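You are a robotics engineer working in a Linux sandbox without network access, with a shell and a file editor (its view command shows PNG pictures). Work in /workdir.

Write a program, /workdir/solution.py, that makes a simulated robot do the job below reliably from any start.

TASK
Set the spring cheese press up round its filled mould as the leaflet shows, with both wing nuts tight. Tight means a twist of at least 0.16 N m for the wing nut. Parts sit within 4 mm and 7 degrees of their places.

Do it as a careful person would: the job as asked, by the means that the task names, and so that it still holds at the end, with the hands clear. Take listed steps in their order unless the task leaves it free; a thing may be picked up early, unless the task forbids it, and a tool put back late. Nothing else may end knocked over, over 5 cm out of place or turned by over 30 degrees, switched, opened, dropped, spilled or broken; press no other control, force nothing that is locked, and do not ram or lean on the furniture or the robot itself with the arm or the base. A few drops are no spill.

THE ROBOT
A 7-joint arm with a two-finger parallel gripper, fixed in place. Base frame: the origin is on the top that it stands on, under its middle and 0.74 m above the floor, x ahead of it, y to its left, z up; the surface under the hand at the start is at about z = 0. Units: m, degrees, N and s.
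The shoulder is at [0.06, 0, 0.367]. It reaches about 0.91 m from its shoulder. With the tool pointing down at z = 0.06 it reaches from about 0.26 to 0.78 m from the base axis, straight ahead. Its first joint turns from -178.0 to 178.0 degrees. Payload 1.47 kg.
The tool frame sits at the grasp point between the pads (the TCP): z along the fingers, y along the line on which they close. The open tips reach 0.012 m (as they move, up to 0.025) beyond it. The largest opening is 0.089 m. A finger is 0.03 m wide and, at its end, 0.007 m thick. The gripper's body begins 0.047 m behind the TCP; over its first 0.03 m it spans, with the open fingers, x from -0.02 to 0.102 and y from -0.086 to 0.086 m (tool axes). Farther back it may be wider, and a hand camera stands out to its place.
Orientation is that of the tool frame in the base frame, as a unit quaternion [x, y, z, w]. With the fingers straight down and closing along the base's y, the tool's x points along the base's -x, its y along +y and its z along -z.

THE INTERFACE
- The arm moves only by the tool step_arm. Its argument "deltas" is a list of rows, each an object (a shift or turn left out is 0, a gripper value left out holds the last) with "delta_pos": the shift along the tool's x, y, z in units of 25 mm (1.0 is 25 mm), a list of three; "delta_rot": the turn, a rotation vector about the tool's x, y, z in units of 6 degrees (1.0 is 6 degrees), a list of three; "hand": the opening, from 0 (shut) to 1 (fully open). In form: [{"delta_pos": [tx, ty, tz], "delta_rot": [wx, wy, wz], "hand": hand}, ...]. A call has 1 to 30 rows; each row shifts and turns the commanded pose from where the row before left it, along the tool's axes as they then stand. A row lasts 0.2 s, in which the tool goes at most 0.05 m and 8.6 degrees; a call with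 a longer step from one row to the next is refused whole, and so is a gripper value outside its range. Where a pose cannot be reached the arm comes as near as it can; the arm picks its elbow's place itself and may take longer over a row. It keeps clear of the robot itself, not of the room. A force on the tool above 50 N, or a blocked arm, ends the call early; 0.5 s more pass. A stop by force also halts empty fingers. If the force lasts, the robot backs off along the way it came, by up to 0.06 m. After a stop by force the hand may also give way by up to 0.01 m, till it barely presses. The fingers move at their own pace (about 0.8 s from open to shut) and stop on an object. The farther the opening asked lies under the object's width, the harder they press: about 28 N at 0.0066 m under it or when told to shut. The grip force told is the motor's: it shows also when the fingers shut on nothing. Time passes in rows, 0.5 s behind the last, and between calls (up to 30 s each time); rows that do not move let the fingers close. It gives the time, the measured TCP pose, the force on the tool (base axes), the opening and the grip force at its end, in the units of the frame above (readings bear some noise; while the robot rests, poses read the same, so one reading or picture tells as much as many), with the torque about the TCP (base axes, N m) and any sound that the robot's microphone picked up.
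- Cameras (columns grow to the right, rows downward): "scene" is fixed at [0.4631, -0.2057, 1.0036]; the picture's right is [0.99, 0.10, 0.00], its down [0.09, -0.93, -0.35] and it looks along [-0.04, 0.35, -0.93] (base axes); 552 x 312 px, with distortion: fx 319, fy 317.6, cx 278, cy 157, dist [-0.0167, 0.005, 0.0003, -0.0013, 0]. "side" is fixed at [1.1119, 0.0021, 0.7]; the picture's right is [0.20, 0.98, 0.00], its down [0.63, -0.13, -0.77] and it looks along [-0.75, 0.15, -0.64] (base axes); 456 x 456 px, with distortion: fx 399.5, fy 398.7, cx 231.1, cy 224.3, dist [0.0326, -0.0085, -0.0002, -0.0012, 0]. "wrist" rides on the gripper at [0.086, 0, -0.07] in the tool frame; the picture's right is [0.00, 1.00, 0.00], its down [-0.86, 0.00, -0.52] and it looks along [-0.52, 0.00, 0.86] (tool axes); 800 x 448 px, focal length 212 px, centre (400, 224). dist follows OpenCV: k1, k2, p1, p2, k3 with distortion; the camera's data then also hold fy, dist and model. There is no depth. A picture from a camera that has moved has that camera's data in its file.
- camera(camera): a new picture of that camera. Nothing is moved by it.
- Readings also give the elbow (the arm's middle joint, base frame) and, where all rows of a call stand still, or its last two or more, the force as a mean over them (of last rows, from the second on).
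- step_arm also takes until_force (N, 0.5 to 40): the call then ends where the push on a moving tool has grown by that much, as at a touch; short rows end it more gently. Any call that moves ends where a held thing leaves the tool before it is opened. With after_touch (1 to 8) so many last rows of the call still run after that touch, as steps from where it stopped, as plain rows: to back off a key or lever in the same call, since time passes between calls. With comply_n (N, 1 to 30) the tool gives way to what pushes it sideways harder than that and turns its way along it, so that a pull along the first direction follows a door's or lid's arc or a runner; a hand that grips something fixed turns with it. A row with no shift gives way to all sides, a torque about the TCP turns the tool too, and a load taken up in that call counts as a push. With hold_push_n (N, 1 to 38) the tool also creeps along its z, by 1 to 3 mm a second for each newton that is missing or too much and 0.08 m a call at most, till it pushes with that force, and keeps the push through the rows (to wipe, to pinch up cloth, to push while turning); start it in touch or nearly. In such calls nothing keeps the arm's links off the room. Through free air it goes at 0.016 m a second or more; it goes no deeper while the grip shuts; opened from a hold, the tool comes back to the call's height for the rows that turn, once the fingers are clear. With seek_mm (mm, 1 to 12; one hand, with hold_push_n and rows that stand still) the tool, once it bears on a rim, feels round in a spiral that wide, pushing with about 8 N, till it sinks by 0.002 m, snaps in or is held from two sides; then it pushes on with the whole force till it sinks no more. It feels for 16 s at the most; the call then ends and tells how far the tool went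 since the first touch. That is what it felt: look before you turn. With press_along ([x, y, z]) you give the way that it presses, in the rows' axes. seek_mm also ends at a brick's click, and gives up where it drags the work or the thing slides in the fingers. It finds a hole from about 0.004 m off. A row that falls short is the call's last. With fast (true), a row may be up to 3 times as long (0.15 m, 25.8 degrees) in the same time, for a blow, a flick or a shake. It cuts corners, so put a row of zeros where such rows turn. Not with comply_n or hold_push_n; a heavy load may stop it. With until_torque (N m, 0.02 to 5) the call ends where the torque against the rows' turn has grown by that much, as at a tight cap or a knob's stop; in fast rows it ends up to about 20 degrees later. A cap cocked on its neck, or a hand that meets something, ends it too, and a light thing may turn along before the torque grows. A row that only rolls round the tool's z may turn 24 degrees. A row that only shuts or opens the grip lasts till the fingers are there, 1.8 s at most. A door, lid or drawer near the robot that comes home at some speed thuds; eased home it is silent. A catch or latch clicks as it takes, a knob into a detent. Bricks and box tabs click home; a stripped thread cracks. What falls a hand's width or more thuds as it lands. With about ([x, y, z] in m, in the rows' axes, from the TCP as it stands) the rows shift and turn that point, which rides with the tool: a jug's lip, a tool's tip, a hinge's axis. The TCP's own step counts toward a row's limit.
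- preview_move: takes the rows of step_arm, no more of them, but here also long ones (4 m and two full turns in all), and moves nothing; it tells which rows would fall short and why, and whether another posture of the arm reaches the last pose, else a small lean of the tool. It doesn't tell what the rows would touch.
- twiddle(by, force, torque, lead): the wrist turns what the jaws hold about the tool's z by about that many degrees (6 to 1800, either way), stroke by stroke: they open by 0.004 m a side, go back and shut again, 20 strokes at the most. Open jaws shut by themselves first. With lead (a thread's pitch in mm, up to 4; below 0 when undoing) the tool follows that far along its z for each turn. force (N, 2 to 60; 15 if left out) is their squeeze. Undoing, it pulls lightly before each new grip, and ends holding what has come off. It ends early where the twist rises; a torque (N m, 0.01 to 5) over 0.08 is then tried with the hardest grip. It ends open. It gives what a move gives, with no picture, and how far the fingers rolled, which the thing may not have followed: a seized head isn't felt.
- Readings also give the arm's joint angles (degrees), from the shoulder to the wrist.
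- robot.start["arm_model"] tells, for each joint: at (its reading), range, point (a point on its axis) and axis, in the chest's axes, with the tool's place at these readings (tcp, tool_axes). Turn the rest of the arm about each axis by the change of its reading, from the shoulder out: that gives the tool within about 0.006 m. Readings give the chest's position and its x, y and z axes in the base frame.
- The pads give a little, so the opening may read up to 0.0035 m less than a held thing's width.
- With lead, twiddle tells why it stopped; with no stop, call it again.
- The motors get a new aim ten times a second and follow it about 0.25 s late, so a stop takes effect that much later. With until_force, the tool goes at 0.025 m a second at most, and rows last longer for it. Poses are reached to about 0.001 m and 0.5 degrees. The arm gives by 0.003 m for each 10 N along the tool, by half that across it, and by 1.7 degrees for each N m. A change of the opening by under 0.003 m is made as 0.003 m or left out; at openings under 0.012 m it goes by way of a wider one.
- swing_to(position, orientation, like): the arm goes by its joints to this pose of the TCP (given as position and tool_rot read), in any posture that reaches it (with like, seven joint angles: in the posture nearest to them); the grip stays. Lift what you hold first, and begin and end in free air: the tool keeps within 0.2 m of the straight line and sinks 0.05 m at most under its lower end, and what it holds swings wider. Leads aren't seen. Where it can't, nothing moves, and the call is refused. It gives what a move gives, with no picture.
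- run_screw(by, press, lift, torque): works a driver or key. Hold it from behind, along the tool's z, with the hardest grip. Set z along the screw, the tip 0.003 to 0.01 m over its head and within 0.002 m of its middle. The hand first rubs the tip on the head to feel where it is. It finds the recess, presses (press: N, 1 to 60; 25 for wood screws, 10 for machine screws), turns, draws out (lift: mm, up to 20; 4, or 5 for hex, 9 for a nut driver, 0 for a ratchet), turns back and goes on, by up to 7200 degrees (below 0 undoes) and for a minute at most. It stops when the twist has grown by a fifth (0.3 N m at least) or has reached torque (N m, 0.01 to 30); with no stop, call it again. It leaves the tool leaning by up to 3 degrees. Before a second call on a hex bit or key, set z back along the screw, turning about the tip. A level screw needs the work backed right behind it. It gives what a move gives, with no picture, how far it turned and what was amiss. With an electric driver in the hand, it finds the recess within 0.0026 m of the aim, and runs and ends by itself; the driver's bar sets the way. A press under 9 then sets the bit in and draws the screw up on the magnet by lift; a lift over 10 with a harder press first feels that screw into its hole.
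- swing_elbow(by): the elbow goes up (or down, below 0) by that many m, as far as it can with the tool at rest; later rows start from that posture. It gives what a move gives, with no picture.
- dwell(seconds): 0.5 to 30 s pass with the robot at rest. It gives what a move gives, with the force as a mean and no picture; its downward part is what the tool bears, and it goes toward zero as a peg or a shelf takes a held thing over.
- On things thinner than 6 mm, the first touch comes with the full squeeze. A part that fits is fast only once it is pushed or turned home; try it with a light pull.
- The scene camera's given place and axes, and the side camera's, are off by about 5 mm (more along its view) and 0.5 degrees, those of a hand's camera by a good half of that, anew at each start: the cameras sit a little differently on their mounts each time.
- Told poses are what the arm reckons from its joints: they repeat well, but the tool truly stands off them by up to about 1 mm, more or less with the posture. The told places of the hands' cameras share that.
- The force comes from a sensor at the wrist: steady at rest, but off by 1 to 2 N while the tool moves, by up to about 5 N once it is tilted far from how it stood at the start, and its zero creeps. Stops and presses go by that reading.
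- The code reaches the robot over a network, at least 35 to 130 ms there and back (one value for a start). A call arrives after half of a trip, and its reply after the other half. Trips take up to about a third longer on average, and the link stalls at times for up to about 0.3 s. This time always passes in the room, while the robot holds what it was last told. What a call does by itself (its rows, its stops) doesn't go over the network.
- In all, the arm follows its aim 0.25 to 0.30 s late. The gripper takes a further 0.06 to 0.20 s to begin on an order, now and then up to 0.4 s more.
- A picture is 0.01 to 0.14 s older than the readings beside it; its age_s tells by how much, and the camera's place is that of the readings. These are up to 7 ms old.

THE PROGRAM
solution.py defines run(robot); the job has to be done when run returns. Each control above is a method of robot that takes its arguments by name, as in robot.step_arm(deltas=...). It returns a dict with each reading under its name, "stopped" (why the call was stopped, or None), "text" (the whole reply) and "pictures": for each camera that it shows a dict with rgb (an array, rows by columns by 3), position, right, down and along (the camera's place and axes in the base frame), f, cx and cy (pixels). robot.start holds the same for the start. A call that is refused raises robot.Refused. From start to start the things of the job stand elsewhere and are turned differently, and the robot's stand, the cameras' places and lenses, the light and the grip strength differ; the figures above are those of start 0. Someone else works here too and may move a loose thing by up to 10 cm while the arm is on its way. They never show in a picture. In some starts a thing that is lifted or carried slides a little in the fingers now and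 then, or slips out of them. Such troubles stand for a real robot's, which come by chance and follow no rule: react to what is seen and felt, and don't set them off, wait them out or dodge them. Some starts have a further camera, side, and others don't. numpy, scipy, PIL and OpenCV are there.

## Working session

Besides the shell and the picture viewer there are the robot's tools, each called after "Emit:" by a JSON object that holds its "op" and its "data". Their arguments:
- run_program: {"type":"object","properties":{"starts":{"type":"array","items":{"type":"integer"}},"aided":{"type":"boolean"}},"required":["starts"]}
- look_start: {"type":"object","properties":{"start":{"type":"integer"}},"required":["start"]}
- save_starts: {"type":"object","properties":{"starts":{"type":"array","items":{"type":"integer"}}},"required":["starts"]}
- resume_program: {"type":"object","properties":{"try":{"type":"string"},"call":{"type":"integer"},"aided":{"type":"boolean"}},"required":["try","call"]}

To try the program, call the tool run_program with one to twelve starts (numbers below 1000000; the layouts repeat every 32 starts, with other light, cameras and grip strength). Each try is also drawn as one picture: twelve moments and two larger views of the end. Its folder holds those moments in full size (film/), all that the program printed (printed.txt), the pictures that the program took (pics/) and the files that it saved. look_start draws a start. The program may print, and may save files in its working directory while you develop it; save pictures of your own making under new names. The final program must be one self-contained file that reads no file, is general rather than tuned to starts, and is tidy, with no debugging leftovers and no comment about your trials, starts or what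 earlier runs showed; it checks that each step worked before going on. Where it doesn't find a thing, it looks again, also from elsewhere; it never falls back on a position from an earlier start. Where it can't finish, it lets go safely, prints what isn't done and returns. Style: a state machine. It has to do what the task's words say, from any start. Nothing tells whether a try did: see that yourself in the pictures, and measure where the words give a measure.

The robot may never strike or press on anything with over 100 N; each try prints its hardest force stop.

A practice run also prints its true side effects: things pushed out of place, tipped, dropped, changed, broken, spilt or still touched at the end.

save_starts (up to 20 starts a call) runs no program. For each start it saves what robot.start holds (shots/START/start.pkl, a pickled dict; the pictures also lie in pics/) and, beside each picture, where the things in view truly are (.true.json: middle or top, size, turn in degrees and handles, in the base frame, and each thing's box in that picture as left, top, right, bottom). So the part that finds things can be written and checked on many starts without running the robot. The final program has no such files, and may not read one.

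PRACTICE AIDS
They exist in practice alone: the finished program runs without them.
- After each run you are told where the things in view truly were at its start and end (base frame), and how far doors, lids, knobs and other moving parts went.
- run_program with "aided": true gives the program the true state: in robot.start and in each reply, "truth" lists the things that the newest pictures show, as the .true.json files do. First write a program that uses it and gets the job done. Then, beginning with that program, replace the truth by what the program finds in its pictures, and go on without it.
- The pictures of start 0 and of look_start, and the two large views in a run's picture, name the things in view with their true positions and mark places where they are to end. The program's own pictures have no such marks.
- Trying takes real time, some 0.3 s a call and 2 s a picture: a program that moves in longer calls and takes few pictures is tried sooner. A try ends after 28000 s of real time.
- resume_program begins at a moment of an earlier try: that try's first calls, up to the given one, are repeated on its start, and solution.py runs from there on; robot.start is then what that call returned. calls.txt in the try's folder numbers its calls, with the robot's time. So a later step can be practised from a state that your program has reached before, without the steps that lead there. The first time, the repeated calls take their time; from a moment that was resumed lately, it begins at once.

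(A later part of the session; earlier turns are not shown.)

Emit:
{"op": "run_program", "data": {"starts": [288,289,290,291,292,293,294,295,296,297,298,299], "aided": true}}

```text
start 288: the program ran to its end; ended at 769 s after 438 calls; force stops 0; side effects: none; picture: runs/038_start288/film.png
truly, at the start (base frame, m): press base middle [0.367, 0.312, 0.096], turned -88.0 degrees; drip dish middle [0.193, 0.119, 0.01], turned 16.0 degrees; filled cheese mould middle [0.136, 0.369, 0.036], turned -176.0 degrees; cheese follower middle [0.628, 0.33, 0.022], turned 28.0 degrees; cross bar middle [0.399, 0.145, 0.009], turned 5.0 degrees; press spring middle [0.579, 0.409, 0.014], turned 105.0 degrees; thrust collar middle [0.469, 0.046, 0.005], turned -141.0 degrees; press spring middle [0.493, 0.198, 0.014], turned -140.0 degrees; thrust collar middle [0.698, 0.189, 0.005], turned -28.0 degrees; wing nut middle [0.567, 0.063, 0.008], turned -16.0 degrees; wing nut middle [0.499, 0.351, 0.008], turned 73.0 degrees
truly, at the end (base frame, m): press base middle [0.365, 0.312, 0.096], turned -88.0 degrees; drip dish middle [0.364, 0.312, 0.042], turned 0.0 degrees; filled cheese mould middle [0.365, 0.311, 0.071], turned 141.0 degrees; cheese follower middle [0.366, 0.312, 0.103], turned 30.0 degrees; cross bar middle [0.365, 0.312, 0.134], turned 92.0 degrees; press spring middle [0.369, 0.224, 0.157], turned 72.0 degrees; thrust collar middle [0.361, 0.399, 0.175], turned -154.0 degrees; press spring middle [0.362, 0.399, 0.157], turned -139.0 degrees; thrust collar middle [0.368, 0.223, 0.175], turned -40.0 degrees; wing nut middle [0.362, 0.4, 0.191], turned 11.0 degrees; wing nut middle [0.369, 0.224, 0.191], turned -177.0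 degrees; cheese press leaflet middle [0.431, 0.562, 0.133], turned 0.0 degrees
The press is set up, and both wing nuts are tight.

start 289: the program ran to its end; ended at 767 s after 443 calls; force stops 0; side effects: none; picture: runs/038_start289/film.png
truly, at the start (base frame, m): press base middle [0.276, -0.425, 0.096], turned -93.0 degrees; drip dish middle [0.211, -0.195, 0.01], turned -89.0 degrees; filled cheese mould middle [0.336, -0.178, 0.036], turned -76.0 degrees; cheese follower middle [0.412, -0.71, 0.022], turned -59.0 degrees; cross bar middle [0.072, -0.405, 0.009], turned 136.0 degrees; press spring middle [0.054, -0.556, 0.014], turned 9.0 degrees; thrust collar middle [0.155, -0.707, 0.005], turned -23.0 degrees; press spring middle [0.394, -0.577, 0.014], turned -168.0 degrees; thrust collar middle [0.409, -0.519, 0.005], turned 71.0 degrees; wing nut middle [0.398, -0.288, 0.008], turned -47.0 degrees; wing nut middle [0.223, -0.585, 0.008], turned -13.0 degrees
truly, at the end (base frame, m): press base middle [0.276, -0.425, 0.096], turned -94.0 degrees; drip dish middle [0.277, -0.425, 0.042], turned -139.0 degrees; filled cheese mould middle [0.277, -0.425, 0.071], turned -110.0 degrees; cheese follower middle [0.276, -0.426, 0.103], turned 12.0 degrees; cross bar middle [0.276, -0.424, 0.134], turned 87.0 degrees; press spring middle [0.282, -0.337, 0.157], turned 170.0 degrees; thrust collar middle [0.282, -0.337, 0.175], turned 50.0 degrees; press spring middle [0.271, -0.513, 0.157], turned -117.0 degrees; thrust collar middle [0.271, -0.513, 0.176], turned 108.0 degrees; wing nut middle [0.27, -0.513, 0.191], turned -178.0 degrees; wing nut middle [0.281, -0.337, 0.191], turned 4.0 degrees; cheese press leaflet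 middle [0.564, -0.385, 0.133], turned -92.0 degrees
The press is set up, and both wing nuts are tight.

start 290: the program ran to its end; ended at 912 s after 486 calls; force stops 0; side effects: none; picture: runs/038_start290/film.png
truly, at the start (base frame, m): press base middle [0.44, 0.163, 0.096], turned 4.0 degrees; drip dish middle [0.206, 0.15, 0.01], turned -7.0 degrees; filled cheese mould middle [0.203, 0.276, 0.036], turned 8.0 degrees; cheese follower middle [0.639, 0.302, 0.022], turned -52.0 degrees; cross bar middle [0.474, -0.073, 0.009], turned 116.0 degrees; press spring middle [0.303, 0.057, 0.014], turned 99.0 degrees; thrust collar middle [0.67, 0.059, 0.005], turned 95.0 degrees; press spring middle [0.409, 0.35, 0.014], turned -90.0 degrees; thrust collar middle [0.573, 0.007, 0.005], turned 178.0 degrees; wing nut middle [0.757, 0.053, 0.008], turned -107.0 degrees; wing nut middle [0.48, 0.321, 0.008], turned -96.0 degrees
truly, at the end (base frame, m): press base middle [0.438, 0.162, 0.096], turned 4.0 degrees; drip dish middle [0.438, 0.162, 0.042], turned -97.0 degrees; filled cheese mould middle [0.439, 0.163, 0.071], turned -81.0 degrees; cheese follower middle [0.439, 0.164, 0.103], turned -17.0 degrees; cross bar middle [0.438, 0.162, 0.134], turned -177.0 degrees; press spring middle [0.351, 0.157, 0.157], turned 158.0 degrees; thrust collar middle [0.351, 0.157, 0.175], turned -160.0 degrees; press spring middle [0.527, 0.169, 0.157], turned 92.0 degrees; thrust collar middle [0.527, 0.168, 0.175], turned -117.0 degrees; wing nut middle [0.526, 0.168, 0.191], turned -87.0 degrees; wing nut middle [0.351, 0.157, 0.191], turned 110.0 degrees; cheese press leaflet middle [0.549, 0.475, 0.133], turned 0.0 degrees
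pick: it found no way there; nothing moved
The press is set up, and both wing nuts are tight.

start 291: the program ran to its end; ended at 1077 s after 576 calls; force stops 0; side effects: none; picture: runs/038_start291/film.png
truly, at the start (base frame, m): press base middle [0.4, 0.364, 0.096], turned 1.0 degrees; drip dish middle [0.206, 0.091, 0.01], turned -5.0 degrees; filled cheese mould middle [0.191, 0.383, 0.036], turned 10.0 degrees; cheese follower middle [0.717, 0.33, 0.022], turned 158.0 degrees; cross bar middle [0.454, 0.082, 0.009], turned -117.0 degrees; press spring middle [0.549, 0.211, 0.014], turned -164.0 degrees; thrust collar middle [0.592, 0.311, 0.005], turned -157.0 degrees; press spring middle [0.635, 0.229, 0.014], turned -3.0 degrees; thrust collar middle [0.336, 0.252, 0.005], turned -93.0 degrees; wing nut middle [0.524, 0.25, 0.008], turned -178.0 degrees; wing nut middle [0.642, 0.037, 0.008], turned -167.0 degrees
truly, at the end (base frame, m): press base middle [0.4, 0.363, 0.096], turned 1.0 degrees; drip dish middle [0.4, 0.362, 0.042], turned 31.0 degrees; filled cheese mould middle [0.401, 0.363, 0.071], turned 56.0 degrees; cheese follower middle [0.4, 0.363, 0.103], turned -179.0 degrees; cross bar middle [0.401, 0.364, 0.134], turned -179.0 degrees; press spring middle [0.312, 0.361, 0.157], turned -178.0 degrees; thrust collar middle [0.313, 0.361, 0.176], turned -97.0 degrees; press spring middle [0.488, 0.364, 0.157], turned 68.0 degrees; thrust collar middle [0.489, 0.365, 0.175], turned 86.0 degrees; wing nut middle [0.312, 0.361, 0.191], turned 97.0 degrees; wing nut middle [0.488, 0.364, 0.191], turned -93.0 degrees; cheese press leaflet middle [0.442, 0.566, 0.133], turned 0.0 degrees
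carry: the drip dish has slipped
pick: stopped in row 2: the held thing left the tool; the commanded pose is now the measured one
stand_up: the held thing left the tool; the commanded pose is now the measured one
The press is set up, and both wing nuts are tight.

start 292: the program ran to its end; ended at 785 s after 454 calls; force stops 0; side effects: none; picture: runs/038_start292/film.png
truly, at the start (base frame, m): press base middle [0.419, 0.202, 0.096], turned 7.0 degrees; drip dish middle [0.2, 0.026, 0.01], turned 17.0 degrees; filled cheese mould middle [0.152, 0.274, 0.036], turned 138.0 degrees; cheese follower middle [0.693, 0.107, 0.022], turned 94.0 degrees; cross bar middle [0.393, 0.063, 0.009], turned -6.0 degrees; press spring middle [0.621, 0.286, 0.014], turned 140.0 degrees; thrust collar middle [0.394, 0.322, 0.005], turned -46.0 degrees; press spring middle [0.648, -0.049, 0.014], turned 125.0 degrees; thrust collar middle [0.609, 0.184, 0.005], turned 89.0 degrees; wing nut middle [0.405, 0.003, 0.008], turned -25.0 degrees; wing nut middle [0.589, 0.107, 0.008], turned -132.0 degrees; cheese press leaflet middle [0.414, 0.458, 0.133], turned -1.0 degrees; tin whey basin middle [-0.14, 0.473, 0.031], turned -90.0 degrees
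truly, at the end (base frame, m): press base middle [0.419, 0.202, 0.096], turned 7.0 degrees; drip dish middle [0.419, 0.202, 0.042], turned 126.0 degrees; filled cheese mould middle [0.419, 0.203, 0.071], turned 99.0 degrees; cheese follower middle [0.419, 0.203, 0.103], turned 145.0 degrees; cross bar middle [0.42, 0.202, 0.134], turned 7.0 degrees; press spring middle [0.332, 0.192, 0.157], turned -152.0 degrees; thrust collar middle [0.507, 0.212, 0.175], turned 66.0 degrees; press spring middle [0.507, 0.212, 0.157], turned -140.0 degrees; thrust collar middle [0.332, 0.191, 0.175], turned -174.0 degrees; wing nut middle [0.506, 0.212, 0.191], turned -75.0 degrees; wing nut middle [0.331, 0.192, 0.191], turned 110.0 degrees; cheese press leaflet middle [0.414, 0.458, 0.133], turned -1.0 degrees
The press is set up, and both wing nuts are tight.

start 293: the program ran to its end; ended at 832 s after 477 calls; force stops 0; side effects: none; picture: runs/038_start293/film.png
truly, at the start (base frame, m): press base middle [0.469, -0.055, 0.096], turned -40.0 degrees; drip dish middle [0.318, -0.177, 0.01], turned -81.0 degrees; filled cheese mould middle [0.24, 0.18, 0.036], turned -127.0 degrees; cheese follower middle [0.624, -0.202, 0.022], turned -147.0 degrees; cross bar middle [0.432, -0.356, 0.009], turned -47.0 degrees; press spring middle [0.567, -0.345, 0.014], turned -70.0 degrees; thrust collar middle [0.597, -0.391, 0.005], turned -12.0 degrees; press spring middle [0.63, -0.321, 0.014], turned 46.0 degrees; thrust collar middle [0.701, -0.331, 0.005], turned -68.0 degrees; wing nut middle [0.778, -0.219, 0.008], turned -39.0 degrees; wing nut middle [0.535, -0.244, 0.008], turned -9.0 degrees; cheese press leaflet middle [0.675, 0.108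, 0.133], turned -40.0 degrees
truly, at the end (base frame, m): press base middle [0.469, -0.056, 0.096], turned -40.0 degrees; drip dish middle [0.469, -0.056, 0.042], turned -151.0 degrees; filled cheese mould middle [0.469, -0.055, 0.071], turned 178.0 degrees; cheese follower middle [0.47, -0.055, 0.103], turned -127.0 degrees; cross bar middle [0.469, -0.056, 0.134], turned -40.0 degrees; press spring middle [0.536, -0.112, 0.157], turned 32.0 degrees; thrust collar middle [0.4, 0.0, 0.175], turned 74.0 degrees; press spring middle [0.401, 0.0, 0.157], turned 120.0 degrees; thrust collar middle [0.537, -0.113, 0.175], turned 13.0 degrees; wing nut middle [0.401, 0.0, 0.191], turned -121.0 degrees; wing nut middle [0.537, -0.112, 0.191], turned -122.0 degrees; cheese press leaflet middle [0.675, 0.108, 0.133], turned -40.0 degrees
The press is set up, and both wing nuts are tight.

start 294: the program ran to its end; ended at 817 s after 479 calls; force stops 0; side effects: none; picture: runs/038_start294/film.png
truly, at the start (base frame, m): press base middle [0.481, -0.226, 0.096], turned -45.0 degrees; drip dish middle [0.264, -0.081, 0.01], turned -66.0 degrees; filled cheese mould middle [0.388, 0.004, 0.036], turned 76.0 degrees; cheese follower middle [0.826, -0.324, 0.022], turned -71.0 degrees; cross bar middle [0.282, -0.348, 0.009], turned -146.0 degrees; press spring middle [0.725, -0.281, 0.014], turned -100.0 degrees; thrust collar middle [0.526, -0.389, 0.005], turned 36.0 degrees; press spring middle [0.631, -0.466, 0.014], turned 62.0 degrees; thrust collar middle [0.645, -0.409, 0.005], turned 83.0 degrees; wing nut middle [0.431, -0.369, 0.008], turned -153.0 degrees; wing nut middle [0.407, -0.322, 0.008], turned -151.0 degrees; cheese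 press leaflet middle [0.686, -0.037, 0.133], turned -42.0 degrees
truly, at the end (base frame, m): press base middle [0.48, -0.226, 0.096], turned -45.0 degrees; drip dish middle [0.481, -0.225, 0.042], turned -5.0 degrees; filled cheese mould middle [0.48, -0.225, 0.071], turned 1.0 degrees; cheese follower middle [0.481, -0.226, 0.103], turned 3.0 degrees; cross bar middle [0.48, -0.225, 0.134], turned -45.0 degrees; press spring middle [0.542, -0.288, 0.157], turned -25.0 degrees; thrust collar middle [0.418, -0.164, 0.175], turned 142.0 degrees; press spring middle [0.418, -0.164, 0.157], turned 157.0 degrees; thrust collar middle [0.543, -0.288, 0.176], turned 158.0 degrees; wing nut middle [0.418, -0.163, 0.191], turned 56.0 degrees; wing nut middle [0.542, -0.288, 0.191], turned -125.0 degrees; cheese press leaflet middle [0.686, -0.037, 0.133], turned -42.0 degrees
The press is set up, and both wing nuts are tight.

start 295: the program ran to its end; ended at 828 s after 455 calls; force stops 0; side effects: none; picture: runs/038_start295/film.png
truly, at the start (base frame, m): press base middle [0.441, 0.171, 0.096], turned 16.0 degrees; drip dish middle [0.255, -0.033, 0.01], turned 20.0 degrees; filled cheese mould middle [0.22, 0.211, 0.036], turned -100.0 degrees; cheese follower middle [0.687, 0.0, 0.022], turned -2.0 degrees; cross bar middle [0.419, -0.107, 0.009], turned 104.0 degrees; press spring middle [0.657, 0.334, 0.014], turned 76.0 degrees; thrust collar middle [0.638, 0.189, 0.005], turned -41.0 degrees; press spring middle [0.57, -0.055, 0.014], turned 35.0 degrees; thrust collar middle [0.61, 0.119, 0.005], turned -6.0 degrees; wing nut middle [0.696, 0.204, 0.008], turned -135.0 degrees; wing nut middle [0.696, 0.126, 0.008],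 turned 128.0 degrees; cheese press leaflet middle [0.415, 0.401, 0.133], turned 0.0 degrees
truly, at the end (base frame, m): press base middle [0.439, 0.17, 0.096], turned 15.0 degrees; drip dish middle [0.439, 0.171, 0.042], turned 54.0 degrees; filled cheese mould middle [0.438, 0.17, 0.071], turned -178.0 degrees; cheese follower middle [0.437, 0.17, 0.103], turned -32.0 degrees; cross bar middle [0.439, 0.169, 0.134], turned -165.0 degrees; press spring middle [0.525, 0.193, 0.157], turned 37.0 degrees; thrust collar middle [0.353, 0.148, 0.176], turned 64.0 degrees; press spring middle [0.353, 0.148, 0.157], turned 139.0 degrees; thrust collar middle [0.524, 0.192, 0.175], turned 99.0 degrees; wing nut middle [0.354, 0.147, 0.191], turned 116.0 degrees; wing nut middle [0.524, 0.192, 0.191], turned 115.0 degrees; cheese press leaflet middle [0.415, 0.401, 0.133], turned 0.0 degrees
The press is set up, and both wing nuts are tight.

start 296: the program ran to its end; ended at 843 s after 480 calls; force stops 0; side effects: none; picture: runs/038_start296/film.png
truly, at the start (base frame, m): press base middle [0.397, 0.249, 0.096], turned -8.0 degrees; drip dish middle [0.191, 0.115, 0.01], turned 13.0 degrees; filled cheese mould middle [0.192, 0.309, 0.036], turned 136.0 degrees; cheese follower middle [0.718, 0.278, 0.022], turned 123.0 degrees; cross bar middle [0.444, 0.035, 0.009], turned -132.0 degrees; press spring middle [0.357, 0.364, 0.014], turned 178.0 degrees; thrust collar middle [0.305, 0.089, 0.005], turned -47.0 degrees; press spring middle [0.578, 0.116, 0.014], turned -2.0 degrees; thrust collar middle [0.588, 0.27, 0.005], turned 124.0 degrees; wing nut middle [0.617, 0.217, 0.008], turned -154.0 degrees; wing nut middle [0.665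, 0.117, 0.008], turned -155.0 degrees; cheese press leaflet middle [0.394, 0.514, 0.133], turned 3.0 degrees
truly, at the end (base frame, m): press base middle [0.396, 0.247, 0.096], turned -8.0 degrees; drip dish middle [0.396, 0.246, 0.042], turned -43.0 degrees; filled cheese mould middle [0.397, 0.247, 0.071], turned 98.0 degrees; cheese follower middle [0.396, 0.247, 0.103], turned 55.0 degrees; cross bar middle [0.396, 0.247, 0.134], turned 172.0 degrees; press spring middle [0.484, 0.235, 0.157], turned -164.0 degrees; thrust collar middle [0.309, 0.258, 0.175], turned 16.0 degrees; press spring middle [0.309, 0.259, 0.157], turned 80.0 degrees; thrust collar middle [0.483, 0.235, 0.175], turned -166.0 degrees; wing nut middle [0.483, 0.235, 0.191], turned -83.0 degrees; wing nut middle [0.309, 0.259, 0.191], turned 91.0 degrees; cheese press leaflet middle [0.394, 0.514, 0.133], turned 3.0 degrees
pick: the collar is not where it was
The press is set up, and both wing nuts are tight.

start 297: the program ran to its end; ended at 787 s after 455 calls; force stops 0; side effects: none; picture: runs/038_start297/film.png
truly, at the start (base frame, m): press base middle [0.338, -0.095, 0.096], turned -39.0 degrees; drip dish middle [0.094, -0.185, 0.01], turned -47.0 degrees; filled cheese mould middle [0.209, 0.064, 0.036], turned -156.0 degrees; cheese follower middle [0.648, -0.26, 0.022], turned 130.0 degrees; cross bar middle [0.125, -0.306, 0.009], turned -134.0 degrees; press spring middle [0.484, -0.247, 0.014], turned -160.0 degrees; thrust collar middle [0.218, -0.352, 0.005], turned -166.0 degrees; press spring middle [0.503, -0.177, 0.014], turned -17.0 degrees; thrust collar middle [0.401, -0.251, 0.005], turned 79.0 degrees; wing nut middle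 [0.421, -0.379, 0.008], turned 30.0 degrees; wing nut middle [0.438, -0.29, 0.008], turned -33.0 degrees; cheese press leaflet middle [0.514, 0.075, 0.133], turned -45.0 degrees
truly, at the end (base frame, m): press base middle [0.337, -0.094, 0.096], turned -40.0 degrees; drip dish middle [0.337, -0.094, 0.042], turned -18.0 degrees; filled cheese mould middle [0.337, -0.095, 0.071], turned -136.0 degrees; cheese follower middle [0.337, -0.095, 0.103], turned 150.0 degrees; cross bar middle [0.337, -0.094, 0.134], turned -40.0 degrees; press spring middle [0.269, -0.038, 0.157], turned -109.0 degrees; thrust collar middle [0.269, -0.038, 0.175], turned -41.0 degrees; press spring middle [0.404, -0.15, 0.157], turned 3.0 degrees; thrust collar middle [0.404, -0.151, 0.175], turned 173.0 degrees; wing nut middle [0.269, -0.038, 0.191], turned -122.0 degrees; wing nut middle [0.404, -0.151, 0.191], turned 59.0 degrees; cheese press leaflet middle [0.514, 0.075, 0.133], turned -45.0 degrees
The press is set up, and both wing nuts are tight.

start 298: the program ran to its end; ended at 787 s after 456 calls; force stops 0; side effects: none; picture: runs/038_start298/film.png
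truly, at the start (base frame, m): press base middle [0.387, 0.227, 0.096], turned -2.0 degrees; drip dish middle [0.2, 0.046, 0.01], turned 8.0 degrees; filled cheese mould middle [0.181, 0.286, 0.036], turned 104.0 degrees; cheese follower middle [0.624, 0.209, 0.022], turned 173.0 degrees; cross bar middle [0.48, 0.016, 0.009], turned 165.0 degrees; press spring middle [0.672, 0.018, 0.014], turned -60.0 degrees; thrust collar middle [0.712, 0.217, 0.005], turned 37.0 degrees; press spring middle [0.445, 0.347, 0.014], turned -13.0 degrees; thrust collar middle [0.653, 0.074, 0.005], turned -38.0 degrees; wing nut middle [0.569, 0.322, 0.008], turned 96.0 degrees; wing nut middle [0.586, -0.068, 0.008], turned 90.0 degrees; cheese press leaflet middle [0.337, 0.5, 0.133], turned 5.0 degrees
truly, at the end (base frame, m): press base middle [0.387, 0.226, 0.096], turned -2.0 degrees; drip dish middle [0.388, 0.226, 0.042], turned -14.0 degrees; filled cheese mould middle [0.387, 0.227, 0.071], turned 12.0 degrees; cheese follower middle [0.388, 0.227, 0.103], turned -146.0 degrees; cross bar middle [0.388, 0.227, 0.134], turned 178.0 degrees; press spring middle [0.299, 0.229, 0.157], turned 23.0 degrees; thrust collar middle [0.475, 0.224, 0.175], turned 124.0 degrees; press spring middle [0.475, 0.223, 0.157], turned 22.0 degrees; thrust collar middle [0.299, 0.229, 0.175], turned 51.0 degrees; wing nut middle [0.475, 0.223, 0.191], turned -76.0 degrees; wing nut middle [0.299, 0.229, 0.191], turned -76.0 degrees; cheese press leaflet middle [0.337, 0.5, 0.133], turned 5.0 degrees
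The press is set up, and both wing nuts are tight.

start 299: the program ran to its end; ended at 1006 s after 529 calls; force stops 0; side effects: none; picture: runs/038_start299/film.png
truly, at the start (base frame, m): press base middle [0.469, -0.176, 0.096], turned -42.0 degrees; drip dish middle [0.214, -0.113, 0.01], turned -78.0 degrees; filled cheese mould middle [0.375, 0.075, 0.036], turned -41.0 degrees; cheese follower middle [0.676, -0.34, 0.022], turned -156.0 degrees; cross bar middle [0.416, -0.471, 0.009], turned 143.0 degrees; press spring middle [0.339, -0.243, 0.014], turned -88.0 degrees; thrust collar middle [0.627, -0.429, 0.005], turned -12.0 degrees; press spring middle [0.451, -0.015, 0.014], turned 41.0 degrees; thrust collar middle [0.64, -0.174, 0.005], turned 113.0 degrees; wing nut middle [0.389, -0.288, 0.008], turned -24.0 degrees; wing nut middle [0.74, -0.243, 0.008], turned 49.0 degrees
truly, at the end (base frame, m): press base middle [0.468, -0.176, 0.096], turned -43.0 degrees; drip dish middle [0.467, -0.176, 0.042], turned -93.0 degrees; filled cheese mould middle [0.467, -0.175, 0.071], turned -130.0 degrees; cheese follower middle [0.468, -0.175, 0.103], turned 161.0 degrees; cross bar middle [0.468, -0.175, 0.134], turned 137.0 degrees; press spring middle [0.403, -0.115, 0.157], turned -20.0 degrees; thrust collar middle [0.403, -0.116, 0.176], turned 70.0 degrees; press spring middle [0.532, -0.235, 0.157], turned 38.0 degrees; thrust collar middle [0.532, -0.235, 0.175], turned 160.0 degrees; wing nut middle [0.532, -0.236, 0.191], turned -134.0 degrees; wing nut middle [0.403, -0.116, 0.191], turned 55.0 degrees; cheese press leaflet middle [0.642, 0.063, 0.133], turned -46.0 degrees
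pick: the spring is not where it was
pick: the jaws missed the wing nut
stand_up: the wing nut is not where it was
The press is set up, and both wing nuts are tight.
```

```bash
cd /workdir && python3 dev/summ.py 038 | cut -c1-170 | grep -v "leaflet err\|relocate wing nut$"; python3 dev/slips.py 038; grep -n -B6 -A4 "found no way" runs/038_start290/log.txt | cut -c1-190 | head -30
```

```text
038_start288 probes win2 | maxF (np.float64(5.5), '403.1 start_thread wing nut') | torques ['0.27', '0.26']
038_start289 probes win2 | maxF (np.float64(4.9), '606.4 run_down wing nut') | torques ['0.25', '0.26']
038_start290 probes spr3 | maxF (np.float64(6.5), '807.3 run_down wing nut') | torques ['0.28', '0.24']
     233.2 pick spring: SETBACK it found no way there; nothing moved
038_start291 probes spr3 | maxF (np.float64(6.7), '576.4 start_thread wing nut') | torques ['0.25', '0.25']
     88.1 carry drip dish: SETBACK the drip dish has slipped
     222.9 pick follower: SETBACK stopped in row 2: the held thing left the tool; the commanded pose is now the measured one
     433.6 check_fit spring: FIT spring q 0.24 err [0.7 0.6 1.4] yaw 0.0 lean 2/0
     433.6 inspect spring
     634.1 stand_up wing nut: SETBACK the held thing left the tool; the commanded pose is now the measured one
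038_start292 probes - | maxF (np.float64(5.1), '509.3 start_thread wing nut') | torques ['0.24', '0.26']
038_start293 probes spr3 spr3 col3 | maxF (np.float64(6.4), '546.1 start_thread wing nut') | torques ['0.25', '0.24']
038_start294 probes spr3 win2 | maxF (np.float64(6.4), '606.7 run_down wing nut') | torques ['0.24', '0.27']
     474.8 pick wing nut: FIT wing nut q 0.32 err [ 0.5  0.9 -0.1] yaw 8.6 lean 90/90
038_start295 probes win2 | maxF (np.float64(8.2), '508.4 start_thread wing nut') | torques ['0.25', '0.25']
     798.2 run_down wing nut: FIT wing nut q 0.51 err [-1.2  2.8  1.5] yaw -0.3 lean 0/0
038_start296 probes spr3 | maxF (np.float64(5.9), '486.6 start_thread wing nut') | torques ['0.28', '0.25']
     340.5 pick collar: FIT collar q 0.00 err [38.1 94.3 -0.5] yaw 0.0 lean 0/0
     340.5 pick collar: SETBACK the collar is not where it was
038_start297 probes win2 | maxF (np.float64(9.2), '607.0 run_down wing nut') | torques ['0.26', '0.24']
     85.9 align drip dish: HAND drip dish q 0.32 err [ 2.2 -0.2  7.8] yaw 0.0 lean 3/10
038_start298 probes spr3 col3 | maxF (np.float64(5.7), '487.0 enter wing nut') | torques ['0.25', '0.24']
038_start299 probes spr3 | maxF (np.float64(7.7), '979.1 run_down wing nut') | torques ['0.26', '0.26']
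     273.7 pick spring: FIT spring q 0.06 err [-29.3  24.7   0.1] yaw 0.0 lean 0/0
     273.7 pick spring: SETBACK the spring is not where it was
     477.5 pick wing nut: SETBACK the jaws missed the wing nut
     556.5 stand_up wing nut: FIT wing nut q 0.15 err [-1.3 -0.7 -0.5] yaw -49.0 lean 0/0
     556.5 stand_up wing nut: SETBACK the wing nut is not where it was
038_start291 carry drip dish hand [0.232 0.042 0.162] -> [([0.231, 0.075, 0.01], 0)]
038_start291 pick follower hand [0.714 0.327 0.075] -> []
038_start291 stand_up wing nut hand [0.557 0.129 0.138] -> [([0.536, 0.115, 0.007], 121)]
228-STATE plan spring
229-STATE pick spring
230-  227.3 set_jaws p [0.4401 0.1632 0.2515] e [-0.3 -0.4  0.7] [-0.2 -0.1 -0.2] F [-0.1  0.1  0.4] T [-0.02 -0.02 -0.01] w 0.0324 [ 21  -4   2 135   0  50  19]   
231-  228.6 swing p [0.4461 0.1654 0.3602] e [ 0.1 -0.   0.2] [ 0.2 -0.1 -0. ] F [-0.4  0.1  0.5] T [-0.01 -0.07 -0.02] w 0.0324 [ 21 -11   2 123   1  68  19]   
232-  229.9 swing p [0.4687 0.0972 0.3601] e [0.1 0.3 0.1] [ 0.2  0.  -0.1] F [0.  0.  0.4] T [ 0.    0.01 -0.02] w 0.0324 [ 13 -11   0 123   0  68  -2]   
233-  233.2 swing p [0.2951 0.003  0.0918] e [0.2 0.5 0.3] [-0.1 -0.   0.3] F [ 1.  -0.2  0.2] T [ 0.03  0.12 -0.06] w 0.0324 [-64  22  67 153 -41  52  26]   
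234:SETBACK it found no way there; nothing moved
235-STATE recover spring
236-  234.4 rest p [0.2953 0.0029 0.0918] e [0.4 0.4 0.3] [-0.   0.1  0.1] F [0.5 0.  0.4] T [ 0.02  0.04 -0.04] w 0.0324 [-64  22  67 153 -41  52  26]   
237-  237.5 follow p [0.2937 0.0018 0.2626] e [-1.6 -1.1 -0.4] [0. 0. 0.] F [0.7 0.1 0.4] T [ 0.01  0.07 -0.03] w 0.0324 [-111   38  126  146  -31   88   23]   
238-STATE survey spring
```

```bash
cd /workdir && python3 - <<'EOF'
import glob, re, collections
C = collections.Counter()
for f in glob.glob("runs/03[3478]_*/log.txt"):
    tag = ""
    for l in open(f):
        if l.startswith("STATE"): tag = l[6:].strip()
        m = re.match(r"\s+[\d.]+ (follow|swing|set_jaws|rest) p .* w \S+ \[[^\]]*\] (.*)", l)
        if m:
            rest = re.sub(r"\[\(.*", "", m[2]).strip(); rest = re.sub(r"[\d.]+", "#", rest)
            if rest: C[(tag.split()[0], rest[:110])] += 1
for k, v in sorted(C.items(), key=lambda x: -x[1]): print(v, k)
EOF
```

```text
119 ('pick', 'stopped in row #: the force on the tool changed by as much as was aske')
107 ('enter', 'stopped in row #: the force on the tool changed by as much as was ask')
82 ('run_down', 'stopped in row #: the torque grew by the amount asked; the commanded p')
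48 ('lower', 'stopped in row #: the force on the tool changed by as much as was aske')
42 ('stand_up', 'stopped in row #: the force on the tool changed by as much as was ask')
33 ('enter', 'stopped in row #: the force on the tool changed by as much as was aske')
14 ('relocate', 'stopped in row #: the force on the tool changed by as much as was ask')
14 ('run_down', 'stopped in row #: the torque grew by the amount asked; the commanded')
11 ('carry', 'stopped in row #: the held thing left the tool; the commanded pose is')
5 ('stand_up', 'stopped in row #: the held thing left the tool; the commanded pose is')
3 ('recover', 'stopped in row #: the held thing left the tool; the commanded pose is')
1 ('pick', 'stopped in row #: the held thing left the tool; the commanded pose is')
1 ('stand_up', 'the held thing left the tool; the commanded pose is now the measured o')
1 ('carry', 'the held thing left the tool; the commanded pose is now the measured o')
```

Emit:
{"op": "run_program", "data": {"starts": [300,301,302,303,304,305,306,307,309,310,315,317], "aided": true}}

```text
start 300: the program ran to its end; ended at 846 s after 471 calls; force stops 0; side effects: none; picture: runs/039_start300/film.png
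truly, at the start (base frame, m): press base middle [0.207, 0.487, 0.096], turned 72.0 degrees; drip dish middle [0.095, 0.72, 0.01], turned -92.0 degrees; filled cheese mould middle [0.267, 0.738, 0.036], turned 149.0 degrees; cheese follower middle [0.135, 0.278, 0.022], turned 116.0 degrees; cross bar middle [0.066, 0.531, 0.009], turned -88.0 degrees; press spring middle [-0.118, 0.301, 0.014], turned 47.0 degrees; thrust collar middle [0.285, 0.19, 0.005], turned 11.0 degrees; press spring middle [-0.013, 0.393, 0.014], turned 32.0 degrees; thrust collar middle [0.264, 0.275, 0.005], turned 152.0 degrees; wing nut middle [-0.04, 0.451, 0.008], turned 155.0 degrees; wing nut middle [0.0, 0.598, 0.008], turned -142.0 degrees
truly, at the end (base frame, m): press base middle [0.207, 0.487, 0.096], turned 72.0 degrees; drip dish middle [0.208, 0.487, 0.042], turned -52.0 degrees; filled cheese mould middle [0.207, 0.488, 0.071], turned -124.0 degrees; cheese follower middle [0.207, 0.487, 0.103], turned 53.0 degrees; cross bar middle [0.207, 0.487, 0.134], turned -108.0 degrees; press spring middle [0.181, 0.403, 0.157], turned 50.0 degrees; thrust collar middle [0.233, 0.571, 0.175], turned 129.0 degrees; press spring middle [0.233, 0.571, 0.157], turned 103.0 degrees; thrust collar middle [0.18, 0.402, 0.175], turned 90.0 degrees; wing nut middle [0.233, 0.57, 0.191], turned 174.0 degrees; wing nut middle [0.18, 0.403, 0.191], turned -179.0 degrees; cheese press leaflet middle [0.448, 0.557, 0.133], turned -90.0 degrees
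The press is set up, and both wing nuts are tight.

start 301: the program ran to its end; ended at 812 s after 462 calls; force stops 0; side effects: none; picture: runs/039_start301/film.png
truly, at the start (base frame, m): press base middle [0.444, 0.173, 0.096], turned -96.0 degrees; drip dish middle [0.205, -0.024, 0.01], turned -10.0 degrees; filled cheese mould middle [0.215, 0.218, 0.036], turned 1.0 degrees; cheese follower middle [0.762, 0.18, 0.022], turned -133.0 degrees; cross bar middle [0.344, -0.104, 0.009], turned 89.0 degrees; press spring middle [0.688, -0.045, 0.014], turned -83.0 degrees; thrust collar middle [0.709, 0.047, 0.005], turned -88.0 degrees; press spring middle [0.654, 0.163, 0.014], turned 97.0 degrees; thrust collar middle [0.514, 0.014, 0.005], turned -94.0 degrees; wing nut middle [0.575, 0.049, 0.008], turned 24.0 degrees; wing nut middle [0.531, -0.044, 0.008], turned -59.0 degrees; cheese press leaflet middle [0.351, 0.418, 0.133], turned 1.0 degrees
truly, at the end (base frame, m): press base middle [0.442, 0.173, 0.096], turned -97.0 degrees; drip dish middle [0.441, 0.173, 0.042], turned 78.0 degrees; filled cheese mould middle [0.442, 0.173, 0.071], turned -5.0 degrees; cheese follower middle [0.442, 0.172, 0.103], turned 156.0 degrees; cross bar middle [0.443, 0.173, 0.134], turned -97.0 degrees; press spring middle [0.452, 0.26, 0.157], turned -90.0 degrees; thrust collar middle [0.432, 0.085, 0.176], turned -110.0 degrees; press spring middle [0.433, 0.086, 0.157], turned 75.0 degrees; thrust collar middle [0.453, 0.26, 0.175], turned -30.0 degrees; wing nut middle [0.432, 0.085, 0.191], turned -176.0 degrees; wing nut middle [0.453, 0.26, 0.191], turned -162.0 degrees; cheese press leaflet middle [0.351, 0.418, 0.133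], turned 1.0 degrees
stand_up: the held thing left the tool; the commanded pose is now the measured one
The press is set up, and both wing nuts are tight.

start 302: the program ran to its end; ended at 1020 s after 530 calls; force stops 0; side effects: none; picture: runs/039_start302/film.png
truly, at the start (base frame, m): press base middle [0.33, 0.292, 0.096], turned 5.0 degrees; drip dish middle [0.094, 0.277, 0.01], turned -5.0 degrees; filled cheese mould middle [0.05, 0.397, 0.036], turned 91.0 degrees; cheese follower middle [0.532, 0.389, 0.022], turned -169.0 degrees; cross bar middle [0.338, 0.166, 0.009], turned 178.0 degrees; press spring middle [0.332, 0.417, 0.014], turned 33.0 degrees; thrust collar middle [0.279, 0.084, 0.005], turned -151.0 degrees; press spring middle [0.448, 0.406, 0.014], turned -165.0 degrees; thrust collar middle [0.574, 0.107, 0.005], turned -165.0 degrees; wing nut middle [0.69, 0.189, 0.008], turned -112.0 degrees; wing nut middle [0.521, 0.208, 0.008], turned 57.0 degrees
truly, at the end (base frame, m): press base middle [0.331, 0.291, 0.096], turned 5.0 degrees; drip dish middle [0.33, 0.293, 0.042], turned 9.0 degrees; filled cheese mould middle [0.33, 0.291, 0.071], turned 7.0 degrees; cheese follower middle [0.33, 0.292, 0.103], turned -119.0 degrees; cross bar middle [0.33, 0.292, 0.134], turned -175.0 degrees; press spring middle [0.418, 0.3, 0.157], turned 99.0 degrees; thrust collar middle [0.418, 0.299, 0.175], turned -57.0 degrees; press spring middle [0.243, 0.284, 0.157], turned -99.0 degrees; thrust collar middle [0.243, 0.283, 0.175], turned -62.0 degrees; wing nut middle [0.243, 0.283, 0.191], turned 104.0 degrees; wing nut middle [0.418, 0.299, 0.191], turned 110.0 degrees; cheese press leaflet middle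 [0.355, 0.569, 0.133], turned 0.0 degrees
carry: the drip dish has slipped
pick: the drip dish is not where it was
pick: the drip dish is not where it was
pick: stopped in row 2: the force on the tool changed by as much as was asked; the commanded pose now lies on the row's line, as far along as the tool got
The press is set up, and both wing nuts are tight.

start 303: the program ran to its end; ended at 798 s after 452 calls; force stops 0; side effects: none; picture: runs/039_start303/film.png
truly, at the start (base frame, m): press base middle [0.422, 0.352, 0.096], turned 0.0 degrees; drip dish middle [0.179, 0.167, 0.01], turned -14.0 degrees; filled cheese mould middle [0.214, 0.352, 0.036], turned 62.0 degrees; cheese follower middle [0.606, 0.239, 0.022], turned 78.0 degrees; cross bar middle [0.343, 0.142, 0.009], turned -99.0 degrees; press spring middle [0.586, 0.058, 0.014], turned 101.0 degrees; thrust collar middle [0.449, 0.211, 0.005], turned -71.0 degrees; press spring middle [0.483, 0.11, 0.014], turned 95.0 degrees; thrust collar middle [0.606, 0.131, 0.005], turned 170.0 degrees; wing nut middle [0.5, 0.155, 0.008], turned 164.0 degrees; wing nut middle [0.703, 0.171, 0.008], turned -44.0 degrees
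truly, at the end (base frame, m): press base middle [0.422, 0.351, 0.096], turned 0.0 degrees; drip dish middle [0.422, 0.353, 0.042], turned -75.0 degrees; filled cheese mould middle [0.421, 0.351, 0.071], turned 46.0 degrees; cheese follower middle [0.422, 0.352, 0.103], turned 123.0 degrees; cross bar middle [0.422, 0.352, 0.134], turned 180.0 degrees; press spring middle [0.333, 0.352, 0.157], turned -159.0 degrees; thrust collar middle [0.334, 0.351, 0.175], turned -23.0 degrees; press spring middle [0.509, 0.352, 0.157], turned 114.0 degrees; thrust collar middle [0.51, 0.351, 0.175], turned -101.0 degrees; wing nut middle [0.51, 0.351, 0.191], turned 100.0 degrees; wing nut middle [0.334, 0.351, 0.191], turned -82.0 degrees; cheese press leaflet middle [0.435, 0.557, 0.133], turned -4.0 degrees
The press is set up, and both wing nuts are tight.

start 304: the program ran to its end; ended at 857 s after 499 calls; force stops 0; side effects: none; picture: runs/039_start304/film.png
truly, at the start (base frame, m): press base middle [0.3, 0.23, 0.096], turned 0.0 degrees; drip dish middle [0.233, 0.032, 0.01], turned 88.0 degrees; filled cheese mould middle [0.059, 0.32, 0.036], turned 36.0 degrees; cheese follower middle [0.69, 0.184, 0.022], turned 10.0 degrees; cross bar middle [0.48, 0.22, 0.009], turned 98.0 degrees; press spring middle [0.416, -0.001, 0.014], turned -65.0 degrees; thrust collar middle [0.508, 0.038, 0.005], turned -106.0 degrees; press spring middle [0.319, -0.014, 0.014], turned 82.0 degrees; thrust collar middle [0.592, 0.326, 0.005], turned 160.0 degrees; wing nut middle [0.254, 0.36, 0.008], turned -48.0 degrees; wing nut middle [0.611, 0.055, 0.008], turned -102.0 degrees; cheese press leaflet middle [0.338, 0.514, 0.133], turned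 3.0 degrees
truly, at the end (base frame, m): press base middle [0.3, 0.23, 0.096], turned 0.0 degrees; drip dish middle [0.3, 0.229, 0.042], turned -168.0 degrees; filled cheese mould middle [0.301, 0.229, 0.071], turned 95.0 degrees; cheese follower middle [0.3, 0.229, 0.103], turned 37.0 degrees; cross bar middle [0.301, 0.23, 0.134], turned 0.0 degrees; press spring middle [0.388, 0.23, 0.157], turned 23.0 degrees; thrust collar middle [0.388, 0.23, 0.175], turned -24.0 degrees; press spring middle [0.213, 0.23, 0.157], turned 172.0 degrees; thrust collar middle [0.212, 0.23, 0.175], turned -140.0 degrees; wing nut middle [0.212, 0.229, 0.191], turned -78.0 degrees; wing nut middle [0.388, 0.23, 0.191], turned -78.0 degrees; cheese press leaflet middle [0.338, 0.514, 0.133], turned 3.0 degrees
stand_up: the held thing left the tool; the commanded pose is now the measured one
The press is set up, and both wing nuts are tight.

start 305: the program ran to its end; ended at 785 s after 456 calls; force stops 0; side effects: none; picture: runs/039_start305/film.png
truly, at the start (base frame, m): press base middle [0.519, 0.301, 0.096], turned -4.0 degrees; drip dish middle [0.254, 0.17, 0.01], turned -35.0 degrees; filled cheese mould middle [0.192, 0.364, 0.036], turned -80.0 degrees; cheese follower middle [0.758, 0.301, 0.022], turned -167.0 degrees; cross bar middle [0.456, 0.148, 0.009], turned -2.0 degrees; press spring middle [0.637, 0.135, 0.014], turned 25.0 degrees; thrust collar middle [0.707, 0.201, 0.005], turned 108.0 degrees; press spring middle [0.859, 0.22, 0.014], turned -111.0 degrees; thrust collar middle [0.685, 0.113, 0.005], turned -103.0 degrees; wing nut middle [0.589, 0.058, 0.008], turned -58.0 degrees; wing nut middle [0.457, 0.045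, 0.008], turned -169.0 degrees; tin whey basin middle [-0.04, 0.573, 0.031], turned -90.0 degrees; cheese press leaflet middle [0.542, 0.522, 0.133], turned -1.0 degrees
truly, at the end (base frame, m): press base middle [0.519, 0.3, 0.096], turned -4.0 degrees; drip dish middle [0.519, 0.301, 0.042], turned -68.0 degrees; filled cheese mould middle [0.518, 0.3, 0.071], turned -114.0 degrees; cheese follower middle [0.519, 0.3, 0.103], turned -112.0 degrees; cross bar middle [0.519, 0.301, 0.134], turned -4.0 degrees; press spring middle [0.432, 0.306, 0.157], turned 110.0 degrees; thrust collar middle [0.607, 0.293, 0.175], turned 179.0 degrees; press spring middle [0.607, 0.293, 0.157], turned -35.0 degrees; thrust collar middle [0.432, 0.306, 0.175], turned -19.0 degrees; wing nut middle [0.431, 0.307, 0.191], turned 96.0 degrees; wing nut middle [0.607, 0.293, 0.191], turned -84.0 degrees; cheese press leaflet middle [0.542, 0.522, 0.133], turned -1.0 degrees
The press is set up, and both wing nuts are tight.

start 306: the program ran to its end; ended at 803 s after 446 calls; force stops 0; side effects: none; picture: runs/039_start306/film.png
truly, at the start (base frame, m): press base middle [0.45, 0.13, 0.096], turned 0.0 degrees; drip dish middle [0.228, 0.049, 0.01], turned 9.0 degrees; filled cheese mould middle [0.153, 0.295, 0.036], turned -34.0 degrees; cheese follower middle [0.74, 0.155, 0.022], turned -27.0 degrees; cross bar middle [0.401, -0.099, 0.009], turned 66.0 degrees; press spring middle [0.598, 0.158, 0.014], turned 145.0 degrees; thrust collar middle [0.493, 0.0, 0.005], turned -127.0 degrees; press spring middle [0.616, 0.11, 0.014], turned -47.0 degrees; thrust collar middle [0.625, 0.23, 0.005], turned -76.0 degrees; wing nut middle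 [0.771, 0.03, 0.008], turned -59.0 degrees; wing nut middle [0.55, -0.078, 0.008], turned -138.0 degrees
truly, at the end (base frame, m): press base middle [0.449, 0.13, 0.096], turned -1.0 degrees; drip dish middle [0.45, 0.129, 0.042], turned 54.0 degrees; filled cheese mould middle [0.449, 0.13, 0.071], turned -140.0 degrees; cheese follower middle [0.45, 0.131, 0.103], turned 18.0 degrees; cross bar middle [0.45, 0.13, 0.134], turned -1.0 degrees; press spring middle [0.362, 0.13, 0.157], turned -125.0 degrees; thrust collar middle [0.537, 0.128, 0.176], turned -37.0 degrees; press spring middle [0.537, 0.129, 0.157], turned 109.0 degrees; thrust collar middle [0.361, 0.131, 0.175], turned 60.0 degrees; wing nut middle [0.537, 0.129, 0.191], turned -81.0 degrees; wing nut middle [0.361, 0.13, 0.191], turned 97.0 degrees; cheese press leaflet middle [0.461, 0.372, 0.133], turned 0.0 degrees
The press is set up, and both wing nuts are tight.

start 307: the program ran to its end; ended at 827 s after 481 calls; force stops 0; side effects: none; picture: runs/039_start307/film.png
truly, at the start (base frame, m): press base middle [0.262, 0.43, 0.096], turned 65.0 degrees; drip dish middle [0.203, 0.155, 0.01], turned 51.0 degrees; filled cheese mould middle [0.074, 0.32, 0.036], turned -8.0 degrees; cheese follower middle [0.409, 0.699, 0.022], turned -29.0 degrees; cross bar middle [0.437, 0.197, 0.009], turned -38.0 degrees; press spring middle [0.631, 0.337, 0.014], turned 92.0 degrees; thrust collar middle [0.639, 0.39, 0.005], turned 91.0 degrees; press spring middle [0.336, 0.59, 0.014], turned -76.0 degrees; thrust collar middle [0.461, 0.301, 0.005], turned -167.0 degrees; wing nut middle [0.557, 0.603, 0.008], turned 146.0 degrees; wing nut middle [0.506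, 0.241, 0.008], turned -83.0 degrees
truly, at the end (base frame, m): press base middle [0.263, 0.429, 0.096], turned 65.0 degrees; drip dish middle [0.263, 0.428, 0.042], turned -33.0 degrees; filled cheese mould middle [0.262, 0.429, 0.071], turned -123.0 degrees; cheese follower middle [0.262, 0.429, 0.103], turned -110.0 degrees; cross bar middle [0.263, 0.429, 0.134], turned 65.0 degrees; press spring middle [0.299, 0.509, 0.157], turned 4.0 degrees; thrust collar middle [0.225, 0.35, 0.176], turned -159.0 degrees; press spring middle [0.225, 0.35, 0.157], turned 63.0 degrees; thrust collar middle [0.3, 0.509, 0.175], turned 169.0 degrees; wing nut middle [0.225, 0.349, 0.191], turned -8.0 degrees; wing nut middle [0.3, 0.509, 0.191], turned 165.0 degrees; cheese press leaflet middle [0.121, 0.643, 0.133], turned 45.0 degrees
The press is set up, and both wing nuts are tight.

start 309: the program ran to its end; ended at 922 s after 508 calls; force stops 0; side effects: none; picture: runs/039_start309/film.png
truly, at the start (base frame, m): press base middle [0.254, -0.302, 0.096], turned 107.0 degrees; drip dish middle [0.255, -0.032, 0.01], turned -113.0 degrees; filled cheese mould middle [0.446, 0.003, 0.036], turned 116.0 degrees; cheese follower middle [0.39, -0.516, 0.022], turned -102.0 degrees; cross bar middle [0.056, -0.402, 0.009], turned 81.0 degrees; press spring middle [0.123, -0.529, 0.014], turned 65.0 degrees; thrust collar middle [0.419, -0.602, 0.005], turned 56.0 degrees; press spring middle [0.2, -0.484, 0.014], turned 145.0 degrees; thrust collar middle [0.044, -0.558, 0.005], turned -154.0 degrees; wing nut middle [0.259, -0.509, 0.008], turned 56.0 degrees; wing nut middle [0.413, -0.349, 0.008], turned 70.0 degrees; cheese press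 leaflet middle [0.562, -0.299, 0.133], turned -88.0 degrees
truly, at the end (base frame, m): press base middle [0.253, -0.301, 0.096], turned 107.0 degrees; drip dish middle [0.253, -0.301, 0.042], turned 172.0 degrees; filled cheese mould middle [0.253, -0.3, 0.071], turned 87.0 degrees; cheese follower middle [0.254, -0.301, 0.103], turned -56.0 degrees; cross bar middle [0.254, -0.302, 0.134], turned 107.0 degrees; press spring middle [0.228, -0.216, 0.157], turned 84.0 degrees; thrust collar middle [0.279, -0.384, 0.175], turned 131.0 degrees; press spring middle [0.279, -0.386, 0.157], turned 166.0 degrees; thrust collar middle [0.228, -0.217, 0.175], turned 29.0 degrees; wing nut middle [0.228, -0.216, 0.191], turned 26.0 degrees; wing nut middle [0.279, -0.385, 0.191], turned -155.0 degrees; cheese press leaflet middle [0.562, -0.299, 0.133], turned -88.0 degrees
pick: the cross bar is not where it was
The press is set up, and both wing nuts are tight.

start 310: the program ran to its end; ended at 903 s after 510 calls; force stops 0; side effects: none; picture: runs/039_start310/film.png
truly, at the start (base frame, m): press base middle [0.32, -0.413, 0.096], turned -84.0 degrees; drip dish middle [0.156, -0.196, 0.01], turned -70.0 degrees; filled cheese mould middle [0.367, -0.157, 0.036], turned 21.0 degrees; cheese follower middle [0.162, -0.585, 0.022], turned -138.0 degrees; cross bar middle [0.167, -0.393, 0.009], turned -95.0 degrees; press spring middle [0.044, -0.386, 0.014], turned -130.0 degrees; thrust collar middle [0.3, -0.589, 0.005], turned -169.0 degrees; press spring middle [0.059, -0.433, 0.014], turned -176.0 degrees; thrust collar middle [0.255, -0.642, 0.005], turned 119.0 degrees; wing nut middle [0.353, -0.65, 0.008], turned -145.0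 degrees; wing nut middle [0.294, -0.719, 0.008], turned 85.0 degrees
truly, at the end (base frame, m): press base middle [0.319, -0.413, 0.096], turned -84.0 degrees; drip dish middle [0.32, -0.413, 0.042], turned -4.0 degrees; filled cheese mould middle [0.319, -0.413, 0.071], turned -94.0 degrees; cheese follower middle [0.319, -0.413, 0.103], turned -132.0 degrees; cross bar middle [0.32, -0.413, 0.134], turned -84.0 degrees; press spring middle [0.31, -0.325, 0.157], turned -15.0 degrees; thrust collar middle [0.329, -0.5, 0.175], turned -106.0 degrees; press spring middle [0.329, -0.5, 0.157], turned -80.0 degrees; thrust collar middle [0.31, -0.326, 0.175], turned -151.0 degrees; wing nut middle [0.329, -0.501, 0.191], turned 175.0 degrees; wing nut middle [0.31, -0.326, 0.191], turned 15.0 degrees; cheese press leaflet middle [0.574, -0.371, 0.133], turned -90.0 degrees
pick: the jaws missed the wing nut
The press is set up, and both wing nuts are tight.

start 315: the program ran to its end; ended at 860 s after 499 calls; force stops 0; side effects: none; picture: runs/039_start315/film.png
truly, at the start (base frame, m): press base middle [0.28, -0.4, 0.096], turned -90.0 degrees; drip dish middle [0.093, -0.241, 0.01], turned -124.0 degrees; filled cheese mould middle [0.345, -0.03, 0.036], turned -143.0 degrees; cheese follower middle [0.358, -0.583, 0.022], turned -64.0 degrees; cross bar middle [0.051, -0.471, 0.009], turned 24.0 degrees; press spring middle [0.434, -0.475, 0.014], turned 1.0 degrees; thrust collar middle [0.371, -0.744, 0.005], turned -40.0 degrees; press spring middle [0.095, -0.568, 0.014], turned 148.0 degrees; thrust collar middle [0.4, -0.428, 0.005], turned -108.0 degrees; wing nut middle [0.412, -0.345, 0.008], turned 69.0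 degrees; wing nut middle [0.264, -0.608, 0.008], turned -148.0 degrees
truly, at the end (base frame, m): press base middle [0.28, -0.4, 0.096], turned -90.0 degrees; drip dish middle [0.28, -0.401, 0.042], turned -137.0 degrees; filled cheese mould middle [0.28, -0.4, 0.071], turned 97.0 degrees; cheese follower middle [0.28, -0.4, 0.103], turned -34.0 degrees; cross bar middle [0.281, -0.399, 0.134], turned 90.0 degrees; press spring middle [0.281, -0.487, 0.157], turned -156.0 degrees; thrust collar middle [0.281, -0.488, 0.176], turned 30.0 degrees; press spring middle [0.279, -0.311, 0.157], turned -48.0 degrees; thrust collar middle [0.279, -0.311, 0.175], turned -77.0 degrees; wing nut middle [0.28, -0.488, 0.191], turned 12.0 degrees; wing nut middle [0.279, -0.312, 0.191], turned 3.0 degrees; cheese press leaflet middle [0.561, -0.399, 0.133], turned -89.0 degrees
carry: the held thing left the tool; the commanded pose is now the measured one
The press is set up, and both wing nuts are tight.

start 317: the program ran to its end; ended at 844 s after 468 calls; force stops 0; side effects: none; picture: runs/039_start317/film.png
truly, at the start (base frame, m): press base middle [0.559, 0.125, 0.096], turned 142.0 degrees; drip dish middle [0.612, 0.407, 0.01], turned -165.0 degrees; filled cheese mould middle [0.764, 0.224, 0.036], turned -178.0 degrees; cheese follower middle [0.204, 0.011, 0.022], turned 127.0 degrees; cross bar middle [0.347, 0.296, 0.009], turned -135.0 degrees; press spring middle [0.359, 0.146, 0.014], turned 15.0 degrees; thrust collar middle [0.586, 0.287, 0.005], turned 141.0 degrees; press spring middle [0.438, -0.026, 0.014], turned 171.0 degrees; thrust collar middle [0.412, 0.024, 0.005], turned -113.0 degrees; wing nut middle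 [0.49, -0.089, 0.008], turned 1.0 degrees; wing nut middle [0.561, -0.174, 0.008], turned -180.0 degrees
truly, at the end (base frame, m): press base middle [0.558, 0.124, 0.096], turned 142.0 degrees; drip dish middle [0.557, 0.123, 0.042], turned 172.0 degrees; filled cheese mould middle [0.557, 0.124, 0.071], turned 175.0 degrees; cheese follower middle [0.558, 0.123, 0.103], turned 180.0 degrees; cross bar middle [0.559, 0.124, 0.134], turned 142.0 degrees; press spring middle [0.489, 0.178, 0.157], turned 26.0 degrees; thrust collar middle [0.628, 0.069, 0.175], turned -167.0 degrees; press spring middle [0.627, 0.07, 0.157], turned -151.0 degrees; thrust collar middle [0.489, 0.177, 0.176], turned -61.0 degrees; wing nut middle [0.628, 0.07, 0.191], turned 59.0 degrees; wing nut middle [0.489, 0.178, 0.191], turned -119.0 degrees; cheese press leaflet middle [0.768, -0.022, 0.133], turned -134.0 degrees
The press is set up, and both wing nuts are tight.
```

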